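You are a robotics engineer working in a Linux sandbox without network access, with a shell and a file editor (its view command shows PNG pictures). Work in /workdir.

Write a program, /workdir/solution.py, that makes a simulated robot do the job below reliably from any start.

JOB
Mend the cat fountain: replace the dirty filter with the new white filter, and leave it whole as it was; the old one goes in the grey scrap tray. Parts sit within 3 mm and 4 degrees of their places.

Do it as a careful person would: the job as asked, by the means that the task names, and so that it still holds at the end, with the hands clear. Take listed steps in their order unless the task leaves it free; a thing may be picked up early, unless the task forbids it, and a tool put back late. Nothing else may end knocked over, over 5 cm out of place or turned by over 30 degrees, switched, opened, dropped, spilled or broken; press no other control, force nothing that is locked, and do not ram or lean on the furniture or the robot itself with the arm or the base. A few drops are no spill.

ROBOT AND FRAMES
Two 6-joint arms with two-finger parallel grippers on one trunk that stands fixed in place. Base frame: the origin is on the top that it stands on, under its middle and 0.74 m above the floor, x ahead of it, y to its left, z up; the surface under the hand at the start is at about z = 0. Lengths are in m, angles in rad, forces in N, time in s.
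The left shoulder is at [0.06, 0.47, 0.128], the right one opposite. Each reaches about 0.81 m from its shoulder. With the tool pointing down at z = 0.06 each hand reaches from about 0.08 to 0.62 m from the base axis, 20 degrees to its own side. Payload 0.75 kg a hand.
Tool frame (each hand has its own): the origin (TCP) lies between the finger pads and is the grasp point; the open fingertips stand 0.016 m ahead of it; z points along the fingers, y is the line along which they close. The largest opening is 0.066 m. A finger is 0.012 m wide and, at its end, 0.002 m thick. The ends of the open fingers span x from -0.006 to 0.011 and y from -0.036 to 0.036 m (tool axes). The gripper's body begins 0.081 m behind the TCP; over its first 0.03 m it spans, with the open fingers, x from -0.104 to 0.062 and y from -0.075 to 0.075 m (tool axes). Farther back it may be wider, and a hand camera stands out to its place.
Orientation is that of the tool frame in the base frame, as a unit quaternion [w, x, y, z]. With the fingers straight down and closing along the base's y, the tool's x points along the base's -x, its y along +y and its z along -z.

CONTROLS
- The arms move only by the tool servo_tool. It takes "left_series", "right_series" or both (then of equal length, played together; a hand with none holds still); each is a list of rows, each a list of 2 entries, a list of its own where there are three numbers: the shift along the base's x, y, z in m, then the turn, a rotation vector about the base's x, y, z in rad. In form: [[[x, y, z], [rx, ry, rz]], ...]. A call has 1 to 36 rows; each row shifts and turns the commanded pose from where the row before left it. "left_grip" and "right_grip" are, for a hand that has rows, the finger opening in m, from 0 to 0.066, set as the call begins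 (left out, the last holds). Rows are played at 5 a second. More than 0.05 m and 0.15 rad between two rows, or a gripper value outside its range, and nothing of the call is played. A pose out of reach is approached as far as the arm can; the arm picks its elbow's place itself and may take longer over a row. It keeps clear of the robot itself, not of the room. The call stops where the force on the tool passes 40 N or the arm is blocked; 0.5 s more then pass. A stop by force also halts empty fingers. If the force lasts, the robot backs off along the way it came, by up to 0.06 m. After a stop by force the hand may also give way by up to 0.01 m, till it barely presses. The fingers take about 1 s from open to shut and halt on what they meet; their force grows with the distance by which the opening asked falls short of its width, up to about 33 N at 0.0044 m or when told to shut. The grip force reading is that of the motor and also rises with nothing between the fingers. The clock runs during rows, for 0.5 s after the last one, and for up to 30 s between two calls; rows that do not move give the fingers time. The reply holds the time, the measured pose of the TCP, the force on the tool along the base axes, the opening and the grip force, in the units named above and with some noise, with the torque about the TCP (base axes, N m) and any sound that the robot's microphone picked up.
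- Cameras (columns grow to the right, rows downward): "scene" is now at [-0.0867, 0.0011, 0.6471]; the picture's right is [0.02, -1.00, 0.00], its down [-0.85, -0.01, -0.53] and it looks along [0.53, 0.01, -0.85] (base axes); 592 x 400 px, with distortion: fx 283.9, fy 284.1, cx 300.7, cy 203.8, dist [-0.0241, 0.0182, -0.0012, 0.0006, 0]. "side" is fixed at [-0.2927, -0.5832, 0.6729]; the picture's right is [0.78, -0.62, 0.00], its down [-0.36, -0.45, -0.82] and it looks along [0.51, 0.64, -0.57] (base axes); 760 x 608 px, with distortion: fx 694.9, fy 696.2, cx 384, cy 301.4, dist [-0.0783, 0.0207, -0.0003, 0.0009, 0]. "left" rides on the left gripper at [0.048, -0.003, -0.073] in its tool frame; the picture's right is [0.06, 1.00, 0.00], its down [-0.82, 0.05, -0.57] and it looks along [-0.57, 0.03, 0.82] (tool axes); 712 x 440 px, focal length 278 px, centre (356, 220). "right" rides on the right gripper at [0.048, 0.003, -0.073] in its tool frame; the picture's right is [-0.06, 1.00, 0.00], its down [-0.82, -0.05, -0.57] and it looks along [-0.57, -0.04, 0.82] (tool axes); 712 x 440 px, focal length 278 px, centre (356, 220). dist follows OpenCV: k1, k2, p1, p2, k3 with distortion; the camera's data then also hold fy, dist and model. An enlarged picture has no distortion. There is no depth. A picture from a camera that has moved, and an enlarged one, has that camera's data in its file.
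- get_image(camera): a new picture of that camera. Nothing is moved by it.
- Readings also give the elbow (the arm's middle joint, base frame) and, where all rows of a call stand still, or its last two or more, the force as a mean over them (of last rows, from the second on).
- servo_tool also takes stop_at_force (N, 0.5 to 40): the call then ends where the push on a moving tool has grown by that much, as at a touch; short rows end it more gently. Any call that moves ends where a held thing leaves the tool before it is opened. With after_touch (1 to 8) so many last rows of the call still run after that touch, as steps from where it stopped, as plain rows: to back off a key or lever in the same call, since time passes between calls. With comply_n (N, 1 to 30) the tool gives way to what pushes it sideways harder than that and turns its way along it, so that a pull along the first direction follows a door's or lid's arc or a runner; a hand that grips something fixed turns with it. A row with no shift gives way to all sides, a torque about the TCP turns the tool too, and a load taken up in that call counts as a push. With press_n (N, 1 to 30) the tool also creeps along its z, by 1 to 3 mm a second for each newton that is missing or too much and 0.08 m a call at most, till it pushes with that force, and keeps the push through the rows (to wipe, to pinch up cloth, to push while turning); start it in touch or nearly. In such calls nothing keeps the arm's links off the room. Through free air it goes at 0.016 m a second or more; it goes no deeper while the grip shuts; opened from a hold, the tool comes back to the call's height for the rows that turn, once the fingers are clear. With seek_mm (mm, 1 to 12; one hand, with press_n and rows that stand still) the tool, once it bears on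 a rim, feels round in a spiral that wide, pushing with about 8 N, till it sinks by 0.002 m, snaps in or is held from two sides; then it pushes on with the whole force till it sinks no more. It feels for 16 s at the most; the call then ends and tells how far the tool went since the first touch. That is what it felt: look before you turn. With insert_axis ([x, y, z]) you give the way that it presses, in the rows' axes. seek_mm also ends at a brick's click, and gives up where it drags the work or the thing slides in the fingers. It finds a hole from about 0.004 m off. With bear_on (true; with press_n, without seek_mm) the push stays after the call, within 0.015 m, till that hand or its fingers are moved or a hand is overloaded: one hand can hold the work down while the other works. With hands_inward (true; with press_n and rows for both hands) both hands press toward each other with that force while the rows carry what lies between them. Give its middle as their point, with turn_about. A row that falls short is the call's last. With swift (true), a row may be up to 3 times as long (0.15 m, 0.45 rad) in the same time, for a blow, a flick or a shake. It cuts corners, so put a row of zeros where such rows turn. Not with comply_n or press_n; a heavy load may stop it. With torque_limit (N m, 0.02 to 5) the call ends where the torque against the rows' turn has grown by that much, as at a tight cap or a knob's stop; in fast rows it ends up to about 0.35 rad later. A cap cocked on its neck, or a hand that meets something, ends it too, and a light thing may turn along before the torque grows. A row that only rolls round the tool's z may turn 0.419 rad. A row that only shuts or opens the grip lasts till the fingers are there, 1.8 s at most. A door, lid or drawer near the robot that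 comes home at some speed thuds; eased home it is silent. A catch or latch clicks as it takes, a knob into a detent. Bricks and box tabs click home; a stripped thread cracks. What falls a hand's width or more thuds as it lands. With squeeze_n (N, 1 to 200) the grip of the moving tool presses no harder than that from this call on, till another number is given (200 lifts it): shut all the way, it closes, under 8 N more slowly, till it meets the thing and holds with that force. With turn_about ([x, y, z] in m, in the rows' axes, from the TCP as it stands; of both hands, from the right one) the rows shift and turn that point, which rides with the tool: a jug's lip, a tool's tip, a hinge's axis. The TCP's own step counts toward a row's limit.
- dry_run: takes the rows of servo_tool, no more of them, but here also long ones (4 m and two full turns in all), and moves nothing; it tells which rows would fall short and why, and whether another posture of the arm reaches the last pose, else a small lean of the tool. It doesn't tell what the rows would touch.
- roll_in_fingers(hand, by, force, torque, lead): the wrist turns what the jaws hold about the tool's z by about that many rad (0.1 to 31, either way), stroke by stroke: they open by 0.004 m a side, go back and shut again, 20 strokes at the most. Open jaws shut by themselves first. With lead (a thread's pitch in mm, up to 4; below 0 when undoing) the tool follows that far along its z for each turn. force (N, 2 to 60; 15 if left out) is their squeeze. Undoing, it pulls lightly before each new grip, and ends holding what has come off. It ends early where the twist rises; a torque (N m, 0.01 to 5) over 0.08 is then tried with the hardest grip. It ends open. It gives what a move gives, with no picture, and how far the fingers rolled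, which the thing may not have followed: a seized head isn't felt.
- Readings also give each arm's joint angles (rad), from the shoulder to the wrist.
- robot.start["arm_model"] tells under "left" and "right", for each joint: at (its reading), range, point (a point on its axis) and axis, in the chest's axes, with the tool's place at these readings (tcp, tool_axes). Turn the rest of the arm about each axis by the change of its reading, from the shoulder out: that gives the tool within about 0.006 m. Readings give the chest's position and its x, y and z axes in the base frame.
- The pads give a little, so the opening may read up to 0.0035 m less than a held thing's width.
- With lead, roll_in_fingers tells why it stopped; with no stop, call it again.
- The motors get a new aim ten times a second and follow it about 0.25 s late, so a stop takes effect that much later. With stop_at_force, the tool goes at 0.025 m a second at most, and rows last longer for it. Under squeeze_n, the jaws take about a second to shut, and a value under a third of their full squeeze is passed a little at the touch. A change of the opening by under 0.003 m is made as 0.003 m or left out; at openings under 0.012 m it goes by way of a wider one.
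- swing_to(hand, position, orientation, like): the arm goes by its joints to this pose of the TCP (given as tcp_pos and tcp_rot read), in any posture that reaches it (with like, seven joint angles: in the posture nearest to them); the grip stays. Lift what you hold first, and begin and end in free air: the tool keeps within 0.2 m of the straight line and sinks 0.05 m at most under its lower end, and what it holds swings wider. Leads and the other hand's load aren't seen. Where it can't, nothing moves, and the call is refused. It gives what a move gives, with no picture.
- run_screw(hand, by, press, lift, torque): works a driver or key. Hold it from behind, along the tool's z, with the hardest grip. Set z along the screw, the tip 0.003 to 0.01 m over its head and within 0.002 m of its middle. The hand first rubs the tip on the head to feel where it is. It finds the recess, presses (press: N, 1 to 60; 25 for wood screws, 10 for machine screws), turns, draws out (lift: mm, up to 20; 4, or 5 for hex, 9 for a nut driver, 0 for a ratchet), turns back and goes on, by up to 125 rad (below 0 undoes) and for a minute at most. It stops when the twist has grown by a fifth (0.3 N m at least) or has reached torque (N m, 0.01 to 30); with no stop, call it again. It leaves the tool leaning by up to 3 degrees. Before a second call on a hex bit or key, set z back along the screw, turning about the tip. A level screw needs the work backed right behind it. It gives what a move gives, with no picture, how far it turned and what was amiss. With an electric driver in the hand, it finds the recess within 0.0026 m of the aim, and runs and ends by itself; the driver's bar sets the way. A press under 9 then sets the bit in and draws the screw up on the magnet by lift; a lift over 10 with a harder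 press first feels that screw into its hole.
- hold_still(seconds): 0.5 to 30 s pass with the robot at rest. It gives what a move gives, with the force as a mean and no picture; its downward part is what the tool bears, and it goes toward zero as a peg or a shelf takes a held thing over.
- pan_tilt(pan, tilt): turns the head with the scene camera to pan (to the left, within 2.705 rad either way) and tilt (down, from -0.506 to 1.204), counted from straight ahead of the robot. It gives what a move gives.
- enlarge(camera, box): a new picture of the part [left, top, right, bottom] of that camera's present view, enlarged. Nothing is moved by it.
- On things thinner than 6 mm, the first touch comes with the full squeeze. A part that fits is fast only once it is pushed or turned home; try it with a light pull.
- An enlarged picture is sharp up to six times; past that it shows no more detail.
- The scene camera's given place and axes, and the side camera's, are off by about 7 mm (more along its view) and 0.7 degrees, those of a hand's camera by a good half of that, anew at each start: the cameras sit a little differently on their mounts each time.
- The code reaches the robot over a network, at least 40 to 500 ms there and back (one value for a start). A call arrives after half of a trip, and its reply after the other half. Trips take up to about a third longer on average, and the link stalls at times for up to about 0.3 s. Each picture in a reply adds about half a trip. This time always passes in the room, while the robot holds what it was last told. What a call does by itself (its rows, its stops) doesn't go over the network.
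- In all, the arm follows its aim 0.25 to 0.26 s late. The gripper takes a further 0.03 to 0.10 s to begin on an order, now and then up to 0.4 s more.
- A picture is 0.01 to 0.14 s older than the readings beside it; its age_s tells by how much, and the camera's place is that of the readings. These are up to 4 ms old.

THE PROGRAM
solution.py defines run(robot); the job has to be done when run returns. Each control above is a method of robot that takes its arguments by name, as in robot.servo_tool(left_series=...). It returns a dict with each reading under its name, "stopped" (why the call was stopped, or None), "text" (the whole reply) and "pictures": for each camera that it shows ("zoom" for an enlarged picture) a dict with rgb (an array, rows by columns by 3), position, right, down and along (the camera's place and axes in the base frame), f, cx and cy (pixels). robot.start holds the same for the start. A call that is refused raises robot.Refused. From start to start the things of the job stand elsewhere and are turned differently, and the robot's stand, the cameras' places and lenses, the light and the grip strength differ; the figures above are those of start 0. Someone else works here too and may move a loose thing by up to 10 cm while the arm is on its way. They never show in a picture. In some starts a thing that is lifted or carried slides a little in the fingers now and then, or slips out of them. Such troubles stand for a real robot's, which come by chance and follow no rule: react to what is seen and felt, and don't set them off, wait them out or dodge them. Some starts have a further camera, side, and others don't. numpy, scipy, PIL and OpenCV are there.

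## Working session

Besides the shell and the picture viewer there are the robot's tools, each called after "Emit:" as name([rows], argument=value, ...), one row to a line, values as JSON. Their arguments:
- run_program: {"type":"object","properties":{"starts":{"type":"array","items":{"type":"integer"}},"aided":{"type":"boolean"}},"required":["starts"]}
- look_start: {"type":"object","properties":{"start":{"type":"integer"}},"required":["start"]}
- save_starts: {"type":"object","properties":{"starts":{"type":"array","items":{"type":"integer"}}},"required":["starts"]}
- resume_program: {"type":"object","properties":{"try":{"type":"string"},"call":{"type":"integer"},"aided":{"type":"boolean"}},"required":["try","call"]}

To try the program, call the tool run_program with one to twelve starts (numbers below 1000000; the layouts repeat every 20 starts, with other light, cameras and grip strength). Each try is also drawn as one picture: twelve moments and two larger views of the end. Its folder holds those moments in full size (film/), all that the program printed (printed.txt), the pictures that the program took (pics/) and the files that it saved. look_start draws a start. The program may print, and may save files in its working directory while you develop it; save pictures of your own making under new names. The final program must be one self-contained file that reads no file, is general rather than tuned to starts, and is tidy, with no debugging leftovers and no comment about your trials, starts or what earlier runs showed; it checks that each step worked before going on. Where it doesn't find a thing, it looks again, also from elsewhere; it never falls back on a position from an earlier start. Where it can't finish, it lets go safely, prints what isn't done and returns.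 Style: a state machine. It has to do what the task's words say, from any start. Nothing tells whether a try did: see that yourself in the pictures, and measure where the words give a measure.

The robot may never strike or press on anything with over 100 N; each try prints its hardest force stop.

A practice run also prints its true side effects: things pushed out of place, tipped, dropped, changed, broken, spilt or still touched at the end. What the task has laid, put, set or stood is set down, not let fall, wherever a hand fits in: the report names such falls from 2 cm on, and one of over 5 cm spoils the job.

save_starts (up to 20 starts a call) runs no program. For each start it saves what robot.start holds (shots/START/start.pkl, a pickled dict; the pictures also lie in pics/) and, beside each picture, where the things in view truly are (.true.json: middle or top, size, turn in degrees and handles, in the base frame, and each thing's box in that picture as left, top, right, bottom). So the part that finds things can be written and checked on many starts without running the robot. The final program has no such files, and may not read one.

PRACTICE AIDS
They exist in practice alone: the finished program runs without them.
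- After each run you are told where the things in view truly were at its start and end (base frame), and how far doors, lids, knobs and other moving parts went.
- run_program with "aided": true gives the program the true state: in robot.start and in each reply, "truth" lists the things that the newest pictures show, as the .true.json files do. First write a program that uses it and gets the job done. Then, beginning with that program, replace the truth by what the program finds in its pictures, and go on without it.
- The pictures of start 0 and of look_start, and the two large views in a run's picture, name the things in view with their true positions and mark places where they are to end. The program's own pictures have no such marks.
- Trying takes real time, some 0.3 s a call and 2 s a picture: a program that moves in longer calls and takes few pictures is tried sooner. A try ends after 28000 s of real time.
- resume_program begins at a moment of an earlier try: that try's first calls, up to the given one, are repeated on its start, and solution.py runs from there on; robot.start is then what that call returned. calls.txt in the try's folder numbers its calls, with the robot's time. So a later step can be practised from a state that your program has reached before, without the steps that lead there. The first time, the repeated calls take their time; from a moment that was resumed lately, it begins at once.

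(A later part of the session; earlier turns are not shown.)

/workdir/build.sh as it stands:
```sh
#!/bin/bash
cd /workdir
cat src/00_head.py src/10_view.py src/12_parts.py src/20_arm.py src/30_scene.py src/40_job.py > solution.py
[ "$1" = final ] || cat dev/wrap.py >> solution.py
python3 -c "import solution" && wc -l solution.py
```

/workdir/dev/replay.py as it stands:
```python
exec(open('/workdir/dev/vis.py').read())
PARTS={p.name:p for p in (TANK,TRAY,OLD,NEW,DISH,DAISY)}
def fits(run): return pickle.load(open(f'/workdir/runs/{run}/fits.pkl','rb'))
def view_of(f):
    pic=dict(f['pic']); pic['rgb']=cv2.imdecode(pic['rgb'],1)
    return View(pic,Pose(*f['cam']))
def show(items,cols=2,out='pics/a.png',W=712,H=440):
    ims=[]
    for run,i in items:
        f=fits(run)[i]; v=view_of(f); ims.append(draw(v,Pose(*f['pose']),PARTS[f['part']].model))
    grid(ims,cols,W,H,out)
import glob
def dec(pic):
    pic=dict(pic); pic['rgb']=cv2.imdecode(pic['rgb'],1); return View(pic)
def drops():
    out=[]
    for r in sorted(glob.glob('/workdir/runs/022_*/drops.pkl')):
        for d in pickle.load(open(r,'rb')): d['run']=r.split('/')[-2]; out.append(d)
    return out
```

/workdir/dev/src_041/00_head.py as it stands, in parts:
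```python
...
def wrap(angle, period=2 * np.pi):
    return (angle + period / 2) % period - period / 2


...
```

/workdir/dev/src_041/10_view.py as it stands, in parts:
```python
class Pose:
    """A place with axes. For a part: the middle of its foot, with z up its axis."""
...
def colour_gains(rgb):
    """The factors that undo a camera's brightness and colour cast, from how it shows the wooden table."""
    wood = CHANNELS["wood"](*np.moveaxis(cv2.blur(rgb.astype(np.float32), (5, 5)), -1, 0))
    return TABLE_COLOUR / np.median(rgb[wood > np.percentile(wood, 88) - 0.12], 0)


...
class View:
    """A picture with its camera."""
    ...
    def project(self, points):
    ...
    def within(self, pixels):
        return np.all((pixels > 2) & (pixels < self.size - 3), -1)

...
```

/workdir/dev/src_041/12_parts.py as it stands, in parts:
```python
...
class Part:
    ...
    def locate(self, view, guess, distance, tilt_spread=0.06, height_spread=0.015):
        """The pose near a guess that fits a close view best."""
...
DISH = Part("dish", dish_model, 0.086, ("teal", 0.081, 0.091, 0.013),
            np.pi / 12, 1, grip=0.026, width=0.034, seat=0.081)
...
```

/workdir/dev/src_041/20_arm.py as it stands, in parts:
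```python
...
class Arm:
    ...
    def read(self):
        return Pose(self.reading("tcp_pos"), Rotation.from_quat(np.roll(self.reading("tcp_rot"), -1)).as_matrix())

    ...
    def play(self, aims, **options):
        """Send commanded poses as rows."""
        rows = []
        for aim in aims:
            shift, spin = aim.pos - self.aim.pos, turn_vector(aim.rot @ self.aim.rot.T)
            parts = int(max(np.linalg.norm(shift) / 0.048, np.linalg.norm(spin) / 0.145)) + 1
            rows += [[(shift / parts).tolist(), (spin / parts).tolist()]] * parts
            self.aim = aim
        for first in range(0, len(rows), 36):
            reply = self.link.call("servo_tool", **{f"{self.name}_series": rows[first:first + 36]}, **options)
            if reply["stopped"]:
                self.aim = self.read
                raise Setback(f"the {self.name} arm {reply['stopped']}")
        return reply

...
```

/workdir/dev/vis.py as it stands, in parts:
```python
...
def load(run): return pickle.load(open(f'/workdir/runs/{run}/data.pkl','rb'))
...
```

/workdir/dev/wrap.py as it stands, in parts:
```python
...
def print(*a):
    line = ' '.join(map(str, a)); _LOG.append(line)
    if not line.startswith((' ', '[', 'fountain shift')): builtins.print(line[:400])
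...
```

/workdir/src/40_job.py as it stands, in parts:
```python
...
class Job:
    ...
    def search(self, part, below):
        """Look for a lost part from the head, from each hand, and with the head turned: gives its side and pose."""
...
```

```bash
cd /workdir; grep -n "STOPPED" -B12 -A8 runs/046_start400/log.txt | cut -c1-200; for s in 407 400 409 411; do echo "== $s"; grep -E "\] [A-Z]+ dish|\] (HOLD|PARK) daisy" runs/046_start$s/log.txt | sed 's/ open [0-9.]*//' | cut -c1-110; done
```

```text
248-        step #308 z 146.3 off (-0.2 0.6 -0.5) F [-0.3, 3.2, 0.3] dish (243.0 64.0 113.0) y-91 t0
249-        step #309 z 143.3 off (-0.7 0.4 -0.2) F [1.0, 0.6, 2.8] dish (242.0 64.0 110.0) y-91 t0
250-        step #310 z 137.3 off (-0.4 0.8 0.1) F [-0.8, -0.6, 1.4] dish (242.0 65.0 104.0) y-91 t0
251-        step #311 z 131.3 off (-0.3 1.4 0.0) F [1.7, -1.9, 2.2] dish (242.0 65.0 99.0) y-91 t0
252-        step #312 z 125.3 off (-0.4 0.9 0.1) F [0.1, -0.3, 2.8] dish (242.0 65.0 92.0) y-91 t0
253-        step #313 z 119.3 off (-0.4 0.5 0.3) F [1.4, -0.5, 1.6] dish (242.0 64.0 87.0) y-91 t0
254-        step #314 z 116.3 off (-0.5 0.9 0.5) F [-0.5, -0.6, 2.0] dish (242.0 65.0 84.0) y-91 t0
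255-        step #315 z 113.3 off (-0.6 0.5 0.4) F [0.5, -0.3, 2.9] dish (242.0 64.0 81.0) y-91 t0
256-        step #316 z 110.3 off (-0.3 0.1 3.0) F [-1.8, 2.9, 8.4] dish (243.0 64.0 81.0) y-91 t0
257-        step #317 z 107.3 off (-0.3 0.1 5.9) F [-1.7, 4.6, 17.1] dish (243.0 64.0 81.0) y-91 t0
258-    #317 feel left reached -0.1 off (-0.3 0.1 -0.1) F [-1.7, 4.6, 17.1] dish (243.0 64.0 81.0) y-91 t0 | tank (242.0 64.0 0.5) y-91 t0
259-[582s #317] ALIGN dish left lean 15 swerve 3 open 0.031 dish (243.0 64.0 81.0) y-91 t0
260:    #318 STOPPED stopped in row 6 (left hand): the force on the tool passed its limit at 40 N (the readings are from after the stop); the commanded pose is now the measured one
261-ALIGN: the left arm stopped in row 6 (left hand): the force on the tool passed its limit at 40 N (the readings are from after the stop); the commanded pose is now the measured one
262-[585s #318] RECOVER dish left lean 15 swerve 3 open 0.033 dish (242.0 64.0 85.0) y-106 t1
263-[592s #322] SURVEY dish left lean 15 swerve 3 open 0.066 dish (243.0 64.0 81.0) y-106 t0
264-[600s #325] TRACE dish left lean 15 swerve 3 open 0.066 dish (243.0 64.0 81.0) y-106 t0
265-    #326 fit71 ASLANT dish mid (239.3 72.6 94.0) sh 0.94 n 287 at (242.1 71.7 79.4) axis [ 0.0114 -0.0002  0.9999] tilt 0.7 dish (243.0 64.0 81.0) y-106 t0 0.9s
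266-    #326 SIGHTING scene dish sh 0.94 over False mid (242.3 71.7 94.4) tilt 1 true (243.0 64.0 98.0) t0
267-[600s #326] PLAN dish left lean 15 swerve 3 open 0.066 dish (243.0 64.0 81.0) y-106 t0
268-[600s #326] TAKE dish left lean 15 swerve 0 open 0.066 dish (243.0 64.0 81.0) y-106 t0
== 407
[12s #12] HOLD daisy right lean 15 swerve 0 daisy (220.0 60.0 117.0) y-81 t0
[109s #66] PARK daisy right lean 15 swerve 0 daisy (218.0 60.0 159.0) y-82 t1
[156s #94] PLAN dish right lean 15 swerve 0 dish (221.0 57.0 81.0) y-83 t0
[156s #94] TAKE dish left lean 15 swerve 0 dish (221.0 57.0 81.0) y-83 t0
[182s #109] LIFT dish left lean 15 swerve 0 dish (221.0 57.0 81.0) y-83 t0
[185s #111] PARK dish left lean 15 swerve 0 dish (220.0 56.0 153.0) y-84 t1
[220s #132] SURVEY dish left lean 15 swerve 0 dish (74.0 157.0 0.0) y-105 t0
[229s #141] CHOOSE dish left lean 15 swerve 0 dish (74.0 157.0 0.0) y-105 t0
[437s #267] PLAN dish left lean 6 swerve -1 dish (74.0 157.0 0.0) y-105 t0
[437s #267] SIGHT dish left lean 15 swerve -3 dish (74.0 157.0 0.0) y-105 t0
[453s #273] TAKE dish left lean 15 swerve -3 dish (74.0 157.0 0.0) y-105 t0
[479s #289] LIFT dish left lean 15 swerve -3 dish (75.0 157.0 0.0) y-105 t0
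[484s #291] FIT dish left lean 15 swerve -3 dish (72.0 157.0 159.0) y-107 t1
[517s #314] ALIGN dish left lean 15 swerve -3 dish (222.0 56.0 81.0) y-84 t0
[519s #316] RELEASE dish left lean 15 swerve -3 dish (221.0 57.0 81.0) y-84 t0
[526s #321] SURVEY dish left lean 15 swerve -3 dish (221.0 56.0 81.0) y-84 t0
[534s #328] CHOOSE dish left lean 15 swerve -3 dish (221.0 56.0 81.0) y-84 t0
== 400
[14s #12] HOLD daisy right lean 15 swerve 0 daisy (243.0 66.0 117.0) y-91 t0
[124s #68] PARK daisy right lean 15 swerve 0 daisy (243.0 67.0 159.0) y-92 t2
[170s #94] PLAN dish right lean 15 swerve 0 dish (242.0 65.0 81.0) y-91 t0
[170s #94] TAKE dish left lean 15 swerve 0 dish (242.0 65.0 81.0) y-91 t0
[199s #109] LIFT dish left lean 15 swerve 0 dish (242.0 64.0 81.0) y-91 t0
[203s #111] PARK dish left lean 15 swerve 0 dish (244.0 65.0 154.0) y-90 t0
[243s #132] SURVEY dish left lean 15 swerve 0 dish (55.0 184.0 0.0) y-114 t0
[252s #141] CHOOSE dish left lean 15 swerve 0 dish (55.0 184.0 0.0) y-114 t0
[490s #269] PLAN dish left lean 15 swerve 5 dish (55.0 184.0 0.0) y-114 t0
[490s #269] SIGHT dish left lean 15 swerve 3 dish (55.0 184.0 0.0) y-114 t0
[509s #275] TAKE dish left lean 15 swerve 3 dish (55.0 184.0 0.0) y-114 t0
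[538s #291] LIFT dish left lean 15 swerve 3 dish (54.0 184.0 0.0) y-114 t0
[544s #293] FIT dish left lean 15 swerve 3 dish (53.0 180.0 160.0) y-114 t1
[582s #317] ALIGN dish left lean 15 swerve 3 dish (243.0 64.0 81.0) y-91 t0
[585s #318] RECOVER dish left lean 15 swerve 3 dish (242.0 64.0 85.0) y-106 t1
[592s #322] SURVEY dish left lean 15 swerve 3 dish (243.0 64.0 81.0) y-106 t0
[600s #325] TRACE dish left lean 15 swerve 3 dish (243.0 64.0 81.0) y-106 t0
[600s #326] PLAN dish left lean 15 swerve 3 dish (243.0 64.0 81.0) y-106 t0
[600s #326] TAKE dish left lean 15 swerve 0 dish (243.0 64.0 81.0) y-106 t0
[629s #341] LIFT dish left lean 15 swerve 0 dish (243.0 63.0 81.0) y-106 t0
[633s #343] PARK dish left lean 15 swerve 0 dish (244.0 62.0 160.0) y-106 t1
[675s #365] SURVEY dish left lean 15 swerve 0 dish (55.0 182.0 0.0) y-130 t0
[684s #373] CHOOSE dish left lean 15 swerve 0 dish (55.0 182.0 0.0) y-130 t0
[684s #373] PLAN dish left lean 15 swerve 0 dish (55.0 182.0 0.0) y-130 t0
[684s #373] SIGHT dish left lean 15 swerve 1 dish (55.0 182.0 0.0) y-130 t0
[701s #379] TAKE dish left lean 15 swerve 1 dish (55.0 182.0 0.0) y-130 t0
[730s #395] LIFT dish left lean 15 swerve 1 dish (56.0 182.0 0.0) y-130 t0
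[736s #397] FIT dish left lean 15 swerve 1 dish (55.0 179.0 156.0) y-130 t0
[775s #421] ALIGN dish left lean 15 swerve 1 dish (243.0 63.0 81.0) y-106 t0
[777s #423] RELEASE dish left lean 15 swerve 1 dish (243.0 63.0 81.0) y-106 t0
[785s #428] SURVEY dish left lean 15 swerve 1 dish (243.0 63.0 81.0) y-106 t0
[793s #435] CHOOSE dish left lean 15 swerve 1 dish (243.0 63.0 81.0) y-106 t0
== 409
[8s #12] HOLD daisy left lean 6 swerve 0 daisy (226.0 179.0 117.0) y-91 t0
[104s #64] PARK daisy left lean 6 swerve 0 daisy (229.0 176.0 161.0) y-90 t2
[151s #93] PLAN dish left lean 6 swerve 0 dish (225.0 181.0 81.0) y-91 t0
[151s #93] TAKE dish left lean 15 swerve 0 dish (225.0 181.0 81.0) y-91 t0
[178s #108] LIFT dish left lean 15 swerve 0 dish (225.0 181.0 81.0) y-90 t0
[181s #110] PARK dish left lean 15 swerve 0 dish (226.0 181.0 159.0) y-89 t0
[219s #131] SURVEY dish left lean 15 swerve 0 dish (301.0 502.0 0.0) y-19 t0
[224s #140] CHOOSE dish left lean 15 swerve 0 dish (301.0 502.0 0.0) y-19 t0
[517s #315] PLAN dish left lean 15 swerve -25 dish (301.0 502.0 0.0) y-19 t0
[517s #315] SIGHT dish left lean 15 swerve 6 dish (301.0 502.0 0.0) y-19 t0
[531s #321] TAKE dish left lean 15 swerve 6 dish (301.0 502.0 0.0) y-19 t0
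[558s #337] LIFT dish left lean 15 swerve 6 dish (301.0 502.0 0.0) y-19 t0
[564s #339] FIT dish left lean 15 swerve 6 dish (301.0 504.0 162.0) y-16 t1
[598s #362] ALIGN dish left lean 15 swerve 6 dish (225.0 182.0 81.0) y-90 t0
[600s #364] RELEASE dish left lean 15 swerve 6 dish (225.0 181.0 81.0) y-90 t0
[608s #369] SURVEY dish left lean 15 swerve 6 dish (225.0 181.0 81.0) y-90 t0
[615s #376] CHOOSE dish left lean 15 swerve 6 dish (225.0 181.0 81.0) y-90 t0
== 411
[12s #12] HOLD daisy left lean 15 swerve 0 daisy (231.0 -60.0 117.0) y-81 t0
[91s #60] PARK daisy left lean 15 swerve 0 daisy (231.0 -56.0 155.0) y-82 t0
[135s #88] PLAN dish left lean 15 swerve 0 dish (231.0 -60.0 81.0) y-81 t0
[135s #88] TAKE dish right lean 15 swerve 0 dish (231.0 -60.0 81.0) y-81 t0
[158s #103] LIFT dish right lean 15 swerve 0 dish (231.0 -60.0 81.0) y-81 t0
[162s #105] PARK dish right lean 15 swerve 0 dish (232.0 -60.0 156.0) y-82 t0
[195s #126] SURVEY dish right lean 15 swerve 0 dish (52.0 -183.0 0.0) y-60 t0
[203s #135] CHOOSE dish right lean 15 swerve 0 dish (52.0 -183.0 0.0) y-60 t0
[402s #262] PLAN dish left lean 15 swerve -18 dish (52.0 -183.0 0.0) y-60 t0
[402s #262] SIGHT dish right lean 15 swerve -4 dish (52.0 -183.0 0.0) y-60 t0
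[417s #268] TAKE dish right lean 15 swerve -4 dish (52.0 -183.0 0.0) y-60 t0
[441s #284] LIFT dish right lean 15 swerve -4 dish (54.0 -183.0 0.0) y-60 t0
[446s #286] FIT dish right lean 15 swerve -4 dish (54.0 -183.0 160.0) y-61 t0
[476s #309] ALIGN dish right lean 15 swerve -4 dish (232.0 -59.0 81.0) y-81 t0
[477s #311] RELEASE dish right lean 15 swerve -4 dish (232.0 -59.0 81.0) y-81 t0
[484s #316] SURVEY dish right lean 15 swerve -4 dish (232.0 -59.0 81.0) y-81 t0
[492s #323] CHOOSE dish right lean 15 swerve -4 dish (232.0 -59.0 81.0) y-81 t0
```

```bash
cd /workdir; python3 - <<'EOF'
import glob,re,numpy as np
n=0
for f in sorted(glob.glob('runs/0[1-4]*/log.txt')):
    state=None; last=None; prev=''
    n+=1
    for l in open(f):
        m=re.match(r'\[\d+s #\d+\] (\w+ \w+)',l)
        d=re.search(r'dish \(([^)]*)\) y(-?\d+) t(\d+)',l)
        if d:
            p=np.array(d.group(1).split(),float); y=int(d.group(2))
            if last is not None and abs(p[2]-81)<5 and abs(last[0][2]-81)<5 and abs((y-last[1]+180)%360-180)>7:
                print(f[5:17],'from',last[2],'to',state,last[1],'->',y,'|',l.strip()[:60])
            last=(p,y,m.group(1) if m else state)
        if m: state=m.group(1)
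print(n)
EOF
grep -l "force on the tool" runs/0[2-4]*/printed.txt | while read f; do echo $f $(grep "force on the tool" $f | cut -c1-50); done
```

```text
018_start7/l from None to None -75 -> -86 | lean 40 sw 7 r 4 11N z114.0 y-75, 17N z114.0 y-75, 20N z114.
022_start11/ from UNCLIP daisy to UNCLIP daisy -81 -> -59 | push left (239.8 -49.7 162.7) F [4.0, -10.9, 2.9] daisy (232
023_start6/l from TAKE dish to TAKE dish -89 -> -101 | [203s #125] LIFT dish left lean 15 swerve 0 open 0.0327 dish
025_start16/ from TAKE dish to TAKE dish -103 -> -124 | [148s #101] LIFT dish left lean 15 swerve 0 open 0.0328 dish
025_start4/l from TAKE dish to TAKE dish -99 -> -111 | [181s #102] LIFT dish left lean 15 swerve 0 open 0.0331 dish
031_start36/ from TAKE dish to TAKE dish -104 -> -114 | [151s #102] LIFT dish left lean 15 swerve 0 open 0.0329 dish
034_start208 from UNCLIP daisy to CHOOSE daisy -85 -> -167 | [127s #89] PLAN dish right lean 22 swerve 0 open 0.0659 dish
034_start41/ from FIT dish to FIT dish -86 -> -77 | step #311 z 114.0 off (-1.4 0.4 1.8) F [-0.9, -1.7, 4.0] dis
034_start49/ from ALIGN dish to ALIGN dish -90 -> -104 | [535s #363] RECOVER dish left lean 15 swerve 2 open 0.033 di
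046_start400 from ALIGN dish to ALIGN dish -91 -> -106 | [585s #318] RECOVER dish left lean 15 swerve 3 open 0.033 di
114
runs/034_start49/printed.txt ALIGN: the left arm stopped in row 2 (left hand):
runs/035_start49/printed.txt stopped in row 2 (left hand): the force on the too
runs/046_start400/printed.txt ALIGN: the left arm stopped in row 6 (left hand):
```

```bash
cd /workdir; awk '$1>=305 && $1<=330' runs/045_start407/calls.txt | sed 's/servo_tool/s/g' | tr '\n' ';'; cat > solution.py <<'EOF'
def run(robot):
    print({k: robot.start.get(k) for k in ("left_opening", "left_force", "left_tcp_pos")})
EOF
echo; grep -h "ALIGN dish\|LIFT dish" runs/04[36]*/log.txt runs/034*/log.txt | awk '{print $3,$11}' | sort | uniq -c | tr '\n' ';'
```

```text
305 500.9 s s;306 502.4 s s;307 504.0 s s;308 505.5 s s;309 507.0 s s;310 508.5 s s;311 510.1 s s;312 511.7 s s;313 513.4 s s;314 515.1 s s;315 516.7 s s;316 518.2 s s;317 519.8 s s;318 521.3 s s;319 523.2 s s;320 523.4 s get_image;321 525.5 s s;322 526.8 s s;323 529.4 s s;324 530.5 s s;325 530.7 s get_image;326 532.9 s s;327 538.5 s s;328 538.7 s get_image;329 539.0 s enlarge;330 539.4 s enlarge;
      2 ALIGN 0.0307;      4 ALIGN 0.0308;      2 ALIGN 0.031;      1 ALIGN 0.0314;      2 ALIGN 0.0315;      1 ALIGN 0.0317;      2 ALIGN 0.0319;      2 ALIGN 0.032;      1 ALIGN 0.0322;      1 ALIGN 0.0324;      1 ALIGN 0.0325;      1 ALIGN 0.0326;      1 ALIGN 0.0328;      1 ALIGN 0.033;      1 LIFT 0.0307;      6 LIFT 0.0308;      4 LIFT 0.031;      2 LIFT 0.0311;      3 LIFT 0.0314;      1 LIFT 0.0315;      2 LIFT 0.0316;      1 LIFT 0.0317;      4 LIFT 0.0318;      5 LIFT 0.0319;      5 LIFT 0.032;      1 LIFT 0.0322;      1 LIFT 0.0324;      1 LIFT 0.0325;      2 LIFT 0.0326;      1 LIFT 0.0328;      2 LIFT 0.0329;      3 LIFT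 0.033;      1 LIFT 0.0331;
```

Emit:
resume_program(try="045_start407", call=325)

```text
start 407: the program ran to its end; ended at 531 s after 0 calls; force stops 0; side effects: none; picture: runs/047_start407/film.png
truly, at the start (base frame, m): fountain tank middle [0.22, 0.06, 0.064], turned -81.0 degrees; white filter middle [0.15, 0.297, 0.016], turned -76.0 degrees; teal dish middle [0.22, 0.06, 0.098], turned -81.0 degrees; daisy spout middle [0.22, 0.06, 0.131], turned -81.0 degrees; scrap top [0.25, -0.215, 0.004], turned -90.0 degrees; grey scrap tray middle [0.25, -0.215, 0.018], turned -90.0 degrees; leaflet middle [0.51, 0.107, 0.133], turned -81.0 degrees
truly, at the end (base frame, m): fountain tank middle [0.22, 0.056, 0.064], turned -83.0 degrees; white filter middle [0.221, 0.056, 0.069], turned -81.0 degrees; teal dish middle [0.221, 0.057, 0.098], turned -86.0 degrees; daisy spout middle [0.049, -0.162, 0.014], turned -64.0 degrees; dirty filter middle [0.251, -0.212, 0.02], turned -102.0 degrees; scrap top [0.25, -0.215, 0.004], turned -90.0 degrees; leaflet middle [0.51, 0.107, 0.133], turned -81.0 degrees; grey scrap tray middle [0.25, -0.215, 0.018], turned -90.0 degrees
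{'left_opening': 0.0658, 'left_force': [-0.8, -0.4, -4.5], 'left_tcp_pos': [0.2168, 0.0494, 0.1562]}
```

```bash
cd /workdir; awk '$1>=328' runs/045_start407/calls.txt | sed 's/servo_tool/s/g' | tr '\n' ';'; grep -n "FIT daisy" -A32 runs/046_start407/log.txt | cut -c1-190
```

```text
328 538.7 s get_image;329 539.0 s enlarge;330 539.4 s enlarge;331 539.7 s enlarge;332 540.7 s enlarge;333 547.0 s s;334 548.3 s s;335 548.5 s get_image;336 551.5 s s;337 553.1 s s;338 554.6 s s;339 554.8 s get_image;340 557.0 s s;341 561.6 s s;342 564.0 s s;343 564.3 s get_image;344 567.6 s s;345 569.1 s s;346 570.6 s s;347 570.8 s get_image;348 572.1 s s;349 573.6 s s;350 575.4 s s;351 576.9 s s;352 578.5 s s;353 580.0 s s;354 581.3 s s;355 581.5 s get_image;356 587.0 s s;357 587.3 s get_image;358 593.1 s s;359 593.4 s enlarge;360 593.7 s get_image;361 594.3 s enlarge;362 596.2 s s;363 596.4 s get_image;364 598.1 s s;365 599.5 s s;366 600.8 s s;367 602.1 s s;368 603.5 s s;369 604.8 s s;370 606.1 s s;371 607.5 s s;372 608.8 s s;373 610.1 s s;374 611.4 s s;375 612.8 s s;376 614.2 s s;377 615.5 s s;378 616.8 s s;379 618.1 s s;380 619.4 s s;381 621.4 s s;382 622.7 s s;383 625.2 s s;384 627.2 s s;385 627.4 s get_image;386 629.2 s s;387 635.8 s s;388 636.0 s get_image;389 636.3 s enlarge;390 637.0 s enlarge;391 637.4 s enlarge;287:[582s #353] FIT daisy right lean 15 swerve 2 open 0.0252 daisy (50.0 -156.0 161.0) y-64 t0
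288-    #355 fit82 scene dish d0.03 sh 0.93 n 212 at (233.5 52.0 79.1) yaw -174 tilt 0.9 vsguess (1.2 0.2 -1.9) err (12.5 -4.0 -1.9) 0.1s
289-    #356 fit83 hand daisy d0.012 sh 0.63 n 44 at (226.3 48.3 142.7) yaw -175 tilt 1.2 vsguess (0.2 -0.0 0.5) err (6.3 -8.7 -0.3) 0.4s
290-    #357 fit84 scene daisy d0.03 sh 1.00 n 22 at (229.6 52.6 144.7) yaw -174 tilt 1.2 vsguess (3.3 4.3 2.0) err (9.6 -4.4 1.7) 0.3s
291-    #358 sunk right off (2.1 2.2 -1.0) ang [ 0.2 -0.5 -0.8] daisy (223.0 59.0 146.0) y-83 t0 | tank (221.0 57.0 0.5) y-83 t0
292-    #359 fit85 hand daisy d0.012 sh 0.63 n 44 at (229.4 50.0 144.9) yaw -175 tilt 0.3 vsguess (-0.3 -0.3 -0.4) err (6.4 -9.0 -1.1) 0.6s
293-    #362 sunk right off (0.8 -0.0 -0.3) ang [-0.   0.2  0.2] daisy (222.0 57.0 131.0) y-83 t1 | tank (221.0 57.0 0.5) y-83 t0
294-        step #363 z 158.1 off (2.1 -0.1 1.2) F [2.4, 8.0, 0.6] daisy (224.0 57.0 129.0) y-83 t1
295-        step #364 z 155.1 off (1.8 -0.5 2.3) F [3.7, 10.3, 2.0] daisy (223.0 57.0 127.0) y-83 t0
296-        step #365 z 152.1 off (-0.0 -0.2 1.6) F [1.2, 2.2, 3.5] daisy (222.0 57.0 124.0) y-83 t1
297-        step #366 z 149.1 off (-0.2 -0.0 -0.8) F [-0.9, -2.5, 0.6] daisy (221.0 57.0 118.0) y-83 t1
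298-        step #367 z 146.1 off (-0.2 0.1 2.0) F [-0.7, 1.3, 6.9] daisy (221.0 57.0 118.0) y-83 t1
299-        step #368 z 143.1 off (-0.2 0.2 4.8) F [0.3, 0.7, 12.2] daisy (221.0 57.0 118.0) y-83 t1
300-    #368 feel right reached 1.8 off (-0.2 0.2 1.8) F [0.3, 0.7, 12.2] daisy (221.0 57.0 118.0) y-83 t1 | tank (221.0 57.0 0.5) y-83 t0
301-[605s #368] PRESS daisy right lean 15 swerve 2 open 0.0252 daisy (221.0 57.0 118.0) y-83 t1
302-      push right (227.0 47.9 147.8) F [-1.0, -0.8, 14.4] daisy (221.0 57.0 118.0) y-83 t0 | dish (221.0 56.0 81.0) y-84 t0 | tank (221.0 57.0 0.5) y-83 t0
303-      push right (227.0 47.8 147.8) F [-1.4, -2.1, 12.1] daisy (221.0 57.0 118.0) y-83 t0 | dish (221.0 56.0 81.0) y-84 t0 | tank (221.0 57.0 0.5) y-83 t0
304-      push right (226.9 47.8 147.8) F [0.2, 3.7, 18.2] daisy (221.0 57.0 118.0) y-83 t0 | dish (221.0 56.0 81.0) y-84 t0 | tank (221.0 57.0 0.5) y-83 t0
305-      push right (226.9 47.8 147.8) F [-0.8, 1.0, 20.2] daisy (221.0 57.0 118.0) y-83 t0 | dish (221.0 56.0 81.0) y-84 t0 | tank (221.0 57.0 0.5) y-83 t0
306-      push right (227.0 47.7 147.8) F [0.8, 4.1, 21.9] daisy (221.0 57.0 118.0) y-83 t0 | dish (221.0 56.0 81.0) y-84 t0 | tank (221.0 57.0 0.5) y-83 t0
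307-      push right (226.9 47.6 147.8) F [0.1, 0.1, 21.0] daisy (221.0 57.0 118.0) y-83 t0 | dish (221.0 56.0 81.0) y-84 t0 | tank (221.0 57.0 0.5) y-83 t0
308-      push right (227.0 47.6 147.8) F [-0.4, 0.6, 22.3] daisy (221.0 57.0 118.0) y-83 t0 | dish (221.0 56.0 81.0) y-84 t0 | tank (221.0 57.0 0.5) y-83 t0
309-      push right (226.9 47.4 147.8) F [-1.9, -6.5, 18.3] daisy (221.0 57.0 118.0) y-83 t0 | dish (221.0 56.0 81.0) y-84 t0 | tank (221.0 57.0 0.5) y-83 t0
310-      push right (227.0 47.3 147.8) F [-1.2, -4.2, 21.9] daisy (221.0 57.0 118.0) y-83 t0 | dish (221.0 56.0 81.0) y-84 t0 | tank (221.0 57.0 0.5) y-83 t0
311-      push right (227.1 47.4 147.7) F [-2.2, -6.2, 23.6] daisy (221.0 57.0 118.0) y-83 t0 | dish (221.0 56.0 81.0) y-84 t0 | tank (221.0 57.0 0.5) y-83 t0
312-    #379 heard snap
313-      push right (226.7 47.3 147.0) F [-1.4, -3.5, 28.8] daisy (221.0 57.0 117.0) y-83 t0 | dish (221.0 56.0 81.0) y-84 t0 | tank (221.0 57.0 0.5) y-83 t0
314-[620s #379] RELEASE daisy right lean 15 swerve 2 open 0.0252 daisy (221.0 57.0 117.0) y-83 t0
315-    #384 fit86 hand daisy d0.01 sh 0.99 n 83 at (226.9 47.8 116.5) yaw -174 tilt 0.3 vsguess (0.1 0.1 0.3) err (5.9 -9.2 -0.5) 0.0s
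316-[628s #384] SURVEY daisy right lean 15 swerve 2 open 0.0661 daisy (221.0 57.0 117.0) y-83 t0
317-    #388 fit87 scene dish d0.03 sh 0.91 n 276 at (233.4 52.1 79.1) yaw -174 tilt 0.8 vsguess (1.1 0.2 -1.9) err (12.4 -3.9 -1.9) 1.0s
318-    #389 fit88 scene scrap d0.03 sh 1.00 n 120 at (262.2 -219.1 0.0) yaw -0 tilt 0.7 vsguess (-0.0 0.0 0.0) err (12.2 -4.1 -0.5) 0.1s
319-    #390 fit89 scene dirty d0.03 sh 0.90 n 213 at (262.7 -216.1 3.1) yaw -163 tilt 0.8 vsguess (-1.7 1.1 3.1) err (12.7 -5.1 -1.4) 1.7s
```

```bash
cd /workdir; ./build.sh final; ls runs/045_start407/pics | grep png | tail -22 | tr '\n' ' '; python3 - <<'EOF'
exec(open('/workdir/dev/replay.py').read())
import json,os
d='runs/045_start407/pics/'
P=sorted(p for p in os.listdir(d) if p.endswith('.png'))
G={c:colour_gains(cv2.imread(d+f'000_{c}.png')[...,::-1]) for c in ('scene','left','right')}
for p in P[-20:]:
    j=json.load(open(d+p[:-4]+'.json')); cam=p[4:-4]
    if cam=='scene': continue
    j=j.get('camera',j) if isinstance(j.get('camera'),dict) else j
    try:
        pic=dict(j,rgb=cv2.imread(d+p)[...,::-1]*G.get(cam,G['scene'])); v=View(pic)
    except Exception as e: print(p,e,list(j)); break
    if not v.within(v.project(np.array([0.22,0.056,0.09]))): continue
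    f=DISH.locate(v,Pose([0.225,0.054,0.081]),0.025); print(p,f.pos.round(3),round(f.share,2),f.support,round(np.degrees(wrap(f.yaw,DISH.period)),1))
EOF
```

```text
1453 solution.py
364_left.png 369_left.png 372_scene.png 373_zoom.png 374_zoom.png 375_zoom.png 376_zoom.png 379_right.png 383_right.png 387_right.png 392_right.png 400_right.png 402_right.png 404_zoom.png 405_right.png 406_zoom.png 408_right.png 431_right.png 435_scene.png 436_zoom.png 437_zoom.png 438_zoom.png 373_zoom.png [0.233 0.052 0.079] 0.95 289 4.1
379_right.png [0.226 0.037 0.086] 1.0 283 3.0
383_right.png [0.225 0.039 0.088] 1.0 197 3.0
387_right.png [0.237 0.037 0.078] 0.55 99 0.7
392_right.png [0.232 0.029 0.08 ] 0.41 61 1.6
402_right.png [0.21  0.06  0.073] 0.05 2 2.7
404_zoom.png [0.233 0.052 0.079] 0.94 217 4.1
405_right.png [0.225 0.04  0.089] 0.63 114 3.0
406_zoom.png [0.233 0.052 0.079] 0.96 164 4.1
408_right.png [0.226 0.039 0.088] 0.61 115 3.0
431_right.png [0.225 0.038 0.088] 0.89 181 -0.8
436_zoom.png [0.233 0.052 0.079] 0.91 278 0.3
```

```bash
cd /workdir; ./build.sh final; cmp solution.py dev/final_045.py && echo same
```

```text
1453 solution.py
same
```

Emit:
run_program(starts=[501,502,505,506,510,513,514,518,512,508,509,503])

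```text
start 501: the program ran to its end; ended at 689 s after 383 calls; force stops 0; side effects: none; picture: runs/048_start501/film.png
truly, at the start (base frame, m): fountain tank middle [0.264, 0.022, 0.064], turned -86.0 degrees; white filter middle [0.267, 0.263, 0.016], turned -94.0 degrees; teal dish middle [0.264, 0.022, 0.098], turned -86.0 degrees; daisy spout middle [0.264, 0.022, 0.131], turned -86.0 degrees; scrap top [0.321, -0.286, 0.004], turned -90.0 degrees; leaflet middle [0.557, 0.041, 0.133], turned -86.0 degrees; grey scrap tray middle [0.321, -0.286, 0.018], turned -90.0 degrees
truly, at the end (base frame, m): fountain tank middle [0.264, 0.021, 0.064], turned -87.0 degrees; white filter middle [0.264, 0.021, 0.069], turned -86.0 degrees; teal dish middle [0.265, 0.021, 0.098], turned -86.0 degrees; daisy spout middle [0.264, 0.021, 0.131], turned -89.0 degrees; dirty filter middle [0.32, -0.28, 0.02], turned -117.0 degrees; scrap top [0.321, -0.286, 0.004], turned -90.0 degrees; grey scrap tray middle [0.321, -0.286, 0.018], turned -90.0 degrees
The fountain is whole with the white filter in it, and the dirty one is in the scrap tray.

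start 502: the program ran to its end; ended at 632 s after 415 calls; force stops 0; side effects: none; picture: runs/048_start502/film.png
truly, at the start (base frame, m): fountain tank middle [0.286, 0.013, 0.064], turned -100.0 degrees; white filter middle [0.286, 0.26, 0.016], turned -125.0 degrees; teal dish middle [0.286, 0.013, 0.098], turned -100.0 degrees; daisy spout middle [0.286, 0.013, 0.131], turned -100.0 degrees; scrap top [0.321, -0.286, 0.004], turned -90.0 degrees; leaflet middle [0.575, -0.04, 0.133], turned -100.0 degrees; grey scrap tray middle [0.321, -0.286, 0.018], turned -90.0 degrees
truly, at the end (base frame, m): fountain tank middle [0.286, 0.011, 0.064], turned -102.0 degrees; white filter middle [0.286, 0.01, 0.069], turned -164.0 degrees; teal dish middle [0.286, 0.01, 0.098], turned -102.0 degrees; daisy spout middle [0.286, 0.011, 0.131], turned -101.0 degrees; dirty filter middle [0.321, -0.284, 0.02], turned -129.0 degrees; scrap top [0.321, -0.286, 0.004], turned -90.0 degrees; grey scrap tray middle [0.321, -0.286, 0.018], turned -90.0 degrees
TAKE: the white filter is not where it was
The fountain is whole with the white filter in it, and the dirty one is in the scrap tray.

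start 505: the program ran to its end; ended at 645 s after 393 calls; force stops 0; side effects: none; picture: runs/048_start505/film.png
truly, at the start (base frame, m): fountain tank middle [0.312, -0.001, 0.064], turned -92.0 degrees; white filter middle [0.283, 0.241, 0.016], turned -94.0 degrees; teal dish middle [0.312, -0.001, 0.098], turned -92.0 degrees; daisy spout middle [0.312, -0.001, 0.131], turned -92.0 degrees; scrap top [0.321, -0.286, 0.004], turned -90.0 degrees; grey scrap tray middle [0.321, -0.286, 0.018], turned -90.0 degrees; leaflet middle [0.605, -0.014, 0.133], turned -92.0 degrees
truly, at the end (base frame, m): fountain tank middle [0.312, -0.001, 0.064], turned -92.0 degrees; white filter middle [0.312, -0.001, 0.069], turned -93.0 degrees; teal dish middle [0.312, -0.001, 0.098], turned -92.0 degrees; daisy spout middle [0.312, -0.001, 0.131], turned -91.0 degrees; dirty filter middle [0.322, -0.284, 0.02], turned -120.0 degrees; scrap top [0.321, -0.286, 0.004], turned -90.0 degrees; grey scrap tray middle [0.321, -0.286, 0.018], turned -90.0 degrees
The fountain is whole with the white filter in it, and the dirty one is in the scrap tray.

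start 506: the program ran to its end; ended at 584 s after 380 calls; force stops 0; side effects: none; picture: runs/048_start506/film.png
truly, at the start (base frame, m): fountain tank middle [0.257, 0.085, 0.064], turned -89.0 degrees; white filter middle [0.33, 0.322, 0.016], turned -82.0 degrees; teal dish middle [0.257, 0.085, 0.098], turned -89.0 degrees; daisy spout middle [0.257, 0.085, 0.131], turned -89.0 degrees; scrap top [0.321, -0.215, 0.004], turned -90.0 degrees; grey scrap tray middle [0.321, -0.215, 0.018], turned -90.0 degrees; leaflet middle [0.55, 0.092, 0.133], turned -89.0 degrees
truly, at the end (base frame, m): fountain tank middle [0.257, 0.085, 0.064], turned -89.0 degrees; white filter middle [0.257, 0.084, 0.069], turned -88.0 degrees; teal dish middle [0.257, 0.084, 0.098], turned -88.0 degrees; daisy spout middle [0.257, 0.085, 0.131], turned -89.0 degrees; dirty filter middle [0.319, -0.211, 0.02], turned -109.0 degrees; scrap top [0.321, -0.215, 0.004], turned -90.0 degrees; grey scrap tray middle [0.321, -0.215, 0.018], turned -90.0 degrees
The fountain is whole with the white filter in it, and the dirty one is in the scrap tray.

start 510: the program ran to its end; ended at 710 s after 387 calls; force stops 0; side effects: none; picture: runs/048_start510/film.png
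truly, at the start (base frame, m): fountain tank middle [0.242, -0.02, 0.064], turned -76.0 degrees; white filter middle [0.311, 0.219, 0.016], turned -90.0 degrees; teal dish middle [0.242, -0.02, 0.098], turned -76.0 degrees; daisy spout middle [0.242, -0.02, 0.131], turned -76.0 degrees; scrap top [0.321, -0.286, 0.004], turned -90.0 degrees; leaflet middle [0.527, 0.049, 0.133], turned -76.0 degrees; grey scrap tray middle [0.321, -0.286, 0.018], turned -90.0 degrees
truly, at the end (base frame, m): fountain tank middle [0.242, -0.02, 0.064], turned -76.0 degrees; white filter middle [0.241, -0.02, 0.069], turned -139.0 degrees; teal dish middle [0.242, -0.019, 0.098], turned -76.0 degrees; daisy spout middle [0.242, -0.02, 0.131], turned -72.0 degrees; dirty filter middle [0.322, -0.281, 0.02], turned -109.0 degrees; scrap top [0.321, -0.286, 0.004], turned -90.0 degrees; grey scrap tray middle [0.321, -0.286, 0.018], turned -90.0 degrees
The fountain is whole with the white filter in it, and the dirty one is in the scrap tray.

start 513: the program ran to its end; ended at 707 s after 389 calls; force stops 0; side effects: none; picture: runs/048_start513/film.png
truly, at the start (base frame, m): fountain tank middle [0.215, 0.087, 0.064], turned -99.0 degrees; white filter middle [0.304, 0.263, 0.016], turned -83.0 degrees; teal dish middle [0.215, 0.087, 0.098], turned -99.0 degrees; daisy spout middle [0.215, 0.087, 0.131], turned -99.0 degrees; scrap top [0.321, -0.286, 0.004], turned -90.0 degrees; leaflet middle [0.506, 0.043, 0.133], turned -99.0 degrees; grey scrap tray middle [0.321, -0.286, 0.018], turned -90.0 degrees
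truly, at the end (base frame, m): fountain tank middle [0.215, 0.087, 0.064], turned -99.0 degrees; white filter middle [0.215, 0.086, 0.069], turned -98.0 degrees; teal dish middle [0.216, 0.086, 0.098], turned -97.0 degrees; daisy spout middle [0.215, 0.087, 0.131], turned -98.0 degrees; dirty filter middle [0.32, -0.283, 0.02], turned -136.0 degrees; scrap top [0.321, -0.286, 0.004], turned -90.0 degrees; grey scrap tray middle [0.321, -0.286, 0.018], turned -90.0 degrees
The fountain is whole with the white filter in it, and the dirty one is in the scrap tray.

start 514: the program ran to its end; ended at 585 s after 392 calls; force stops 0; side effects: none; picture: runs/048_start514/film.png
truly, at the start (base frame, m): fountain tank middle [0.26, 0.063, 0.064], turned -92.0 degrees; white filter middle [0.19, 0.283, 0.016], turned -76.0 degrees; teal dish middle [0.26, 0.063, 0.098], turned -92.0 degrees; daisy spout middle [0.26, 0.063, 0.131], turned -92.0 degrees; scrap top [0.321, -0.215, 0.004], turned -90.0 degrees; grey scrap tray middle [0.321, -0.215, 0.018], turned -90.0 degrees; leaflet middle [0.554, 0.05, 0.133], turned -92.0 degrees
truly, at the end (base frame, m): fountain tank middle [0.26, 0.062, 0.064], turned -93.0 degrees; white filter middle [0.259, 0.062, 0.069], turned -93.0 degrees; teal dish middle [0.26, 0.062, 0.098], turned -93.0 degrees; daisy spout middle [0.26, 0.062, 0.131], turned -95.0 degrees; dirty filter middle [0.321, -0.213, 0.02], turned -116.0 degrees; scrap top [0.321, -0.215, 0.004], turned -90.0 degrees; grey scrap tray middle [0.321, -0.215, 0.018], turned -90.0 degrees
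The fountain is whole with the white filter in it, and the dirty one is in the scrap tray.

start 518: the program ran to its end; ended at 589 s after 375 calls; force stops 0; side effects: none; picture: runs/048_start518/film.png
truly, at the start (base frame, m): fountain tank middle [0.284, -0.003, 0.064], turned -92.0 degrees; white filter middle [0.281, 0.258, 0.016], turned -57.0 degrees; teal dish middle [0.284, -0.003, 0.098], turned -92.0 degrees; daisy spout middle [0.284, -0.003, 0.131], turned -92.0 degrees; scrap top [0.321, -0.286, 0.004], turned -90.0 degrees; grey scrap tray middle [0.321, -0.286, 0.018], turned -90.0 degrees; leaflet middle [0.577, -0.013, 0.133], turned -92.0 degrees
truly, at the end (base frame, m): fountain tank middle [0.284, -0.004, 0.064], turned -92.0 degrees; white filter middle [0.284, -0.004, 0.069], turned -93.0 degrees; teal dish middle [0.285, -0.004, 0.098], turned -108.0 degrees; daisy spout middle [0.284, -0.004, 0.131], turned -92.0 degrees; dirty filter middle [0.321, -0.286, 0.02], turned -121.0 degrees; scrap top [0.321, -0.286, 0.004], turned -90.0 degrees; grey scrap tray middle [0.321, -0.286, 0.018], turned -90.0 degrees
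The fountain is whole with the white filter in it, and the dirty one is in the scrap tray.

start 512: the program ran to its end; ended at 812 s after 432 calls; force stops 0; side effects: none; picture: runs/048_start512/film.png
truly, at the start (base frame, m): fountain tank middle [0.22, 0.151, 0.064], turned -93.0 degrees; white filter middle [0.187, 0.347, 0.016], turned -106.0 degrees; teal dish middle [0.22, 0.151, 0.098], turned -93.0 degrees; daisy spout middle [0.22, 0.151, 0.131], turned -93.0 degrees; scrap top [0.286, -0.179, 0.004], turned -90.0 degrees; leaflet middle [0.513, 0.138, 0.133], turned -93.0 degrees; grey scrap tray middle [0.286, -0.179, 0.018], turned -90.0 degrees
truly, at the end (base frame, m): fountain tank middle [0.219, 0.153, 0.064], turned -91.0 degrees; white filter middle [0.219, 0.152, 0.069], turned -152.0 degrees; teal dish middle [0.219, 0.152, 0.098], turned -93.0 degrees; daisy spout middle [0.219, 0.153, 0.131], turned -92.0 degrees; dirty filter middle [0.289, -0.177, 0.02], turned -152.0 degrees; scrap top [0.286, -0.179, 0.004], turned -90.0 degrees; grey scrap tray middle [0.286, -0.179, 0.018], turned -90.0 degrees; leaflet middle [0.513, 0.138, 0.133], turned -93.0 degrees
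The fountain is whole with the white filter in it, and the dirty one is in the scrap tray.

start 508: the program ran to its end; ended at 610 s after 383 calls; force stops 0; side effects: none; picture: runs/048_start508/film.png
truly, at the start (base frame, m): fountain tank middle [0.216, -0.113, 0.064], turned -85.0 degrees; white filter middle [0.142, 0.1, 0.016], turned -112.0 degrees; teal dish middle [0.216, -0.113, 0.098], turned -85.0 degrees; daisy spout middle [0.216, -0.113, 0.131], turned -85.0 degrees; scrap top [0.286, -0.392, 0.004], turned -90.0 degrees; grey scrap tray middle [0.286, -0.392, 0.018], turned -90.0 degrees; leaflet middle [0.508, -0.087, 0.133], turned -85.0 degrees
truly, at the end (base frame, m): fountain tank middle [0.216, -0.116, 0.064], turned -87.0 degrees; white filter middle [0.216, -0.116, 0.069], turned -86.0 degrees; teal dish middle [0.216, -0.115, 0.098], turned -88.0 degrees; daisy spout middle [0.216, -0.116, 0.131], turned -87.0 degrees; dirty filter middle [0.287, -0.394, 0.02], turned -139.0 degrees; scrap top [0.286, -0.392, 0.004], turned -90.0 degrees; grey scrap tray middle [0.286, -0.392, 0.018], turned -90.0 degrees
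The fountain is whole with the white filter in it, and the dirty one is in the scrap tray.

start 509: the program ran to its end; ended at 627 s after 435 calls; force stops 0; side effects: none; picture: runs/048_start509/film.png
truly, at the start (base frame, m): fountain tank middle [0.226, 0.179, 0.064], turned -91.0 degrees; white filter middle [0.276, 0.326, 0.016], turned -90.0 degrees; teal dish middle [0.226, 0.179, 0.098], turned -91.0 degrees; daisy spout middle [0.226, 0.179, 0.131], turned -91.0 degrees; scrap top [0.286, -0.179, 0.004], turned -90.0 degrees; leaflet middle [0.52, 0.175, 0.133], turned -91.0 degrees; grey scrap tray middle [0.286, -0.179, 0.018], turned -90.0 degrees
truly, at the end (base frame, m): fountain tank middle [0.226, 0.181, 0.064], turned -90.0 degrees; white filter middle [0.226, 0.18, 0.069], turned -89.0 degrees; teal dish middle [0.227, 0.181, 0.098], turned -92.0 degrees; daisy spout middle [0.226, 0.181, 0.131], turned -91.0 degrees; dirty filter middle [0.286, -0.178, 0.02], turned -94.0 degrees; scrap top [0.286, -0.179, 0.004], turned -90.0 degrees; grey scrap tray middle [0.286, -0.179, 0.018], turned -90.0 degrees; leaflet middle [0.52, 0.175, 0.133], turned -91.0 degrees
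The fountain is whole with the white filter in it, and the dirty one is in the scrap tray.

start 503: the program ran to its end; ended at 607 s after 387 calls; force stops 0; side effects: none; picture: runs/048_start503/film.png
truly, at the start (base frame, m): fountain tank middle [0.187, 0.108, 0.064], turned -99.0 degrees; white filter middle [0.288, 0.334, 0.016], turned -92.0 degrees; teal dish middle [0.187, 0.108, 0.098], turned -99.0 degrees; daisy spout middle [0.187, 0.108, 0.131], turned -99.0 degrees; scrap top [0.25, -0.215, 0.004], turned -90.0 degrees; leaflet middle [0.477, 0.06, 0.133], turned -99.0 degrees; grey scrap tray middle [0.25, -0.215, 0.018], turned -90.0 degrees
truly, at the end (base frame, m): fountain tank middle [0.188, 0.11, 0.064], turned -98.0 degrees; white filter middle [0.189, 0.11, 0.069], turned -157.0 degrees; teal dish middle [0.188, 0.109, 0.098], turned -96.0 degrees; daisy spout middle [0.188, 0.11, 0.131], turned -100.0 degrees; dirty filter middle [0.25, -0.211, 0.02], turned -119.0 degrees; scrap top [0.251, -0.215, 0.004], turned -90.0 degrees; grey scrap tray middle [0.251, -0.215, 0.018], turned -90.0 degrees
The fountain is whole with the white filter in it, and the dirty one is in the scrap tray.
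```

```bash
cd /workdir && cmp solution.py dev/final_045.py && echo identical && wc -l solution.py && python3 -c "import ast;ast.parse(open('solution.py').read());print('parses')" && grep -n -i -E "truth|open\(|pickle|\.json|debug|TODO" solution.py | head
```

```text
identical
1453 solution.py
parses
```

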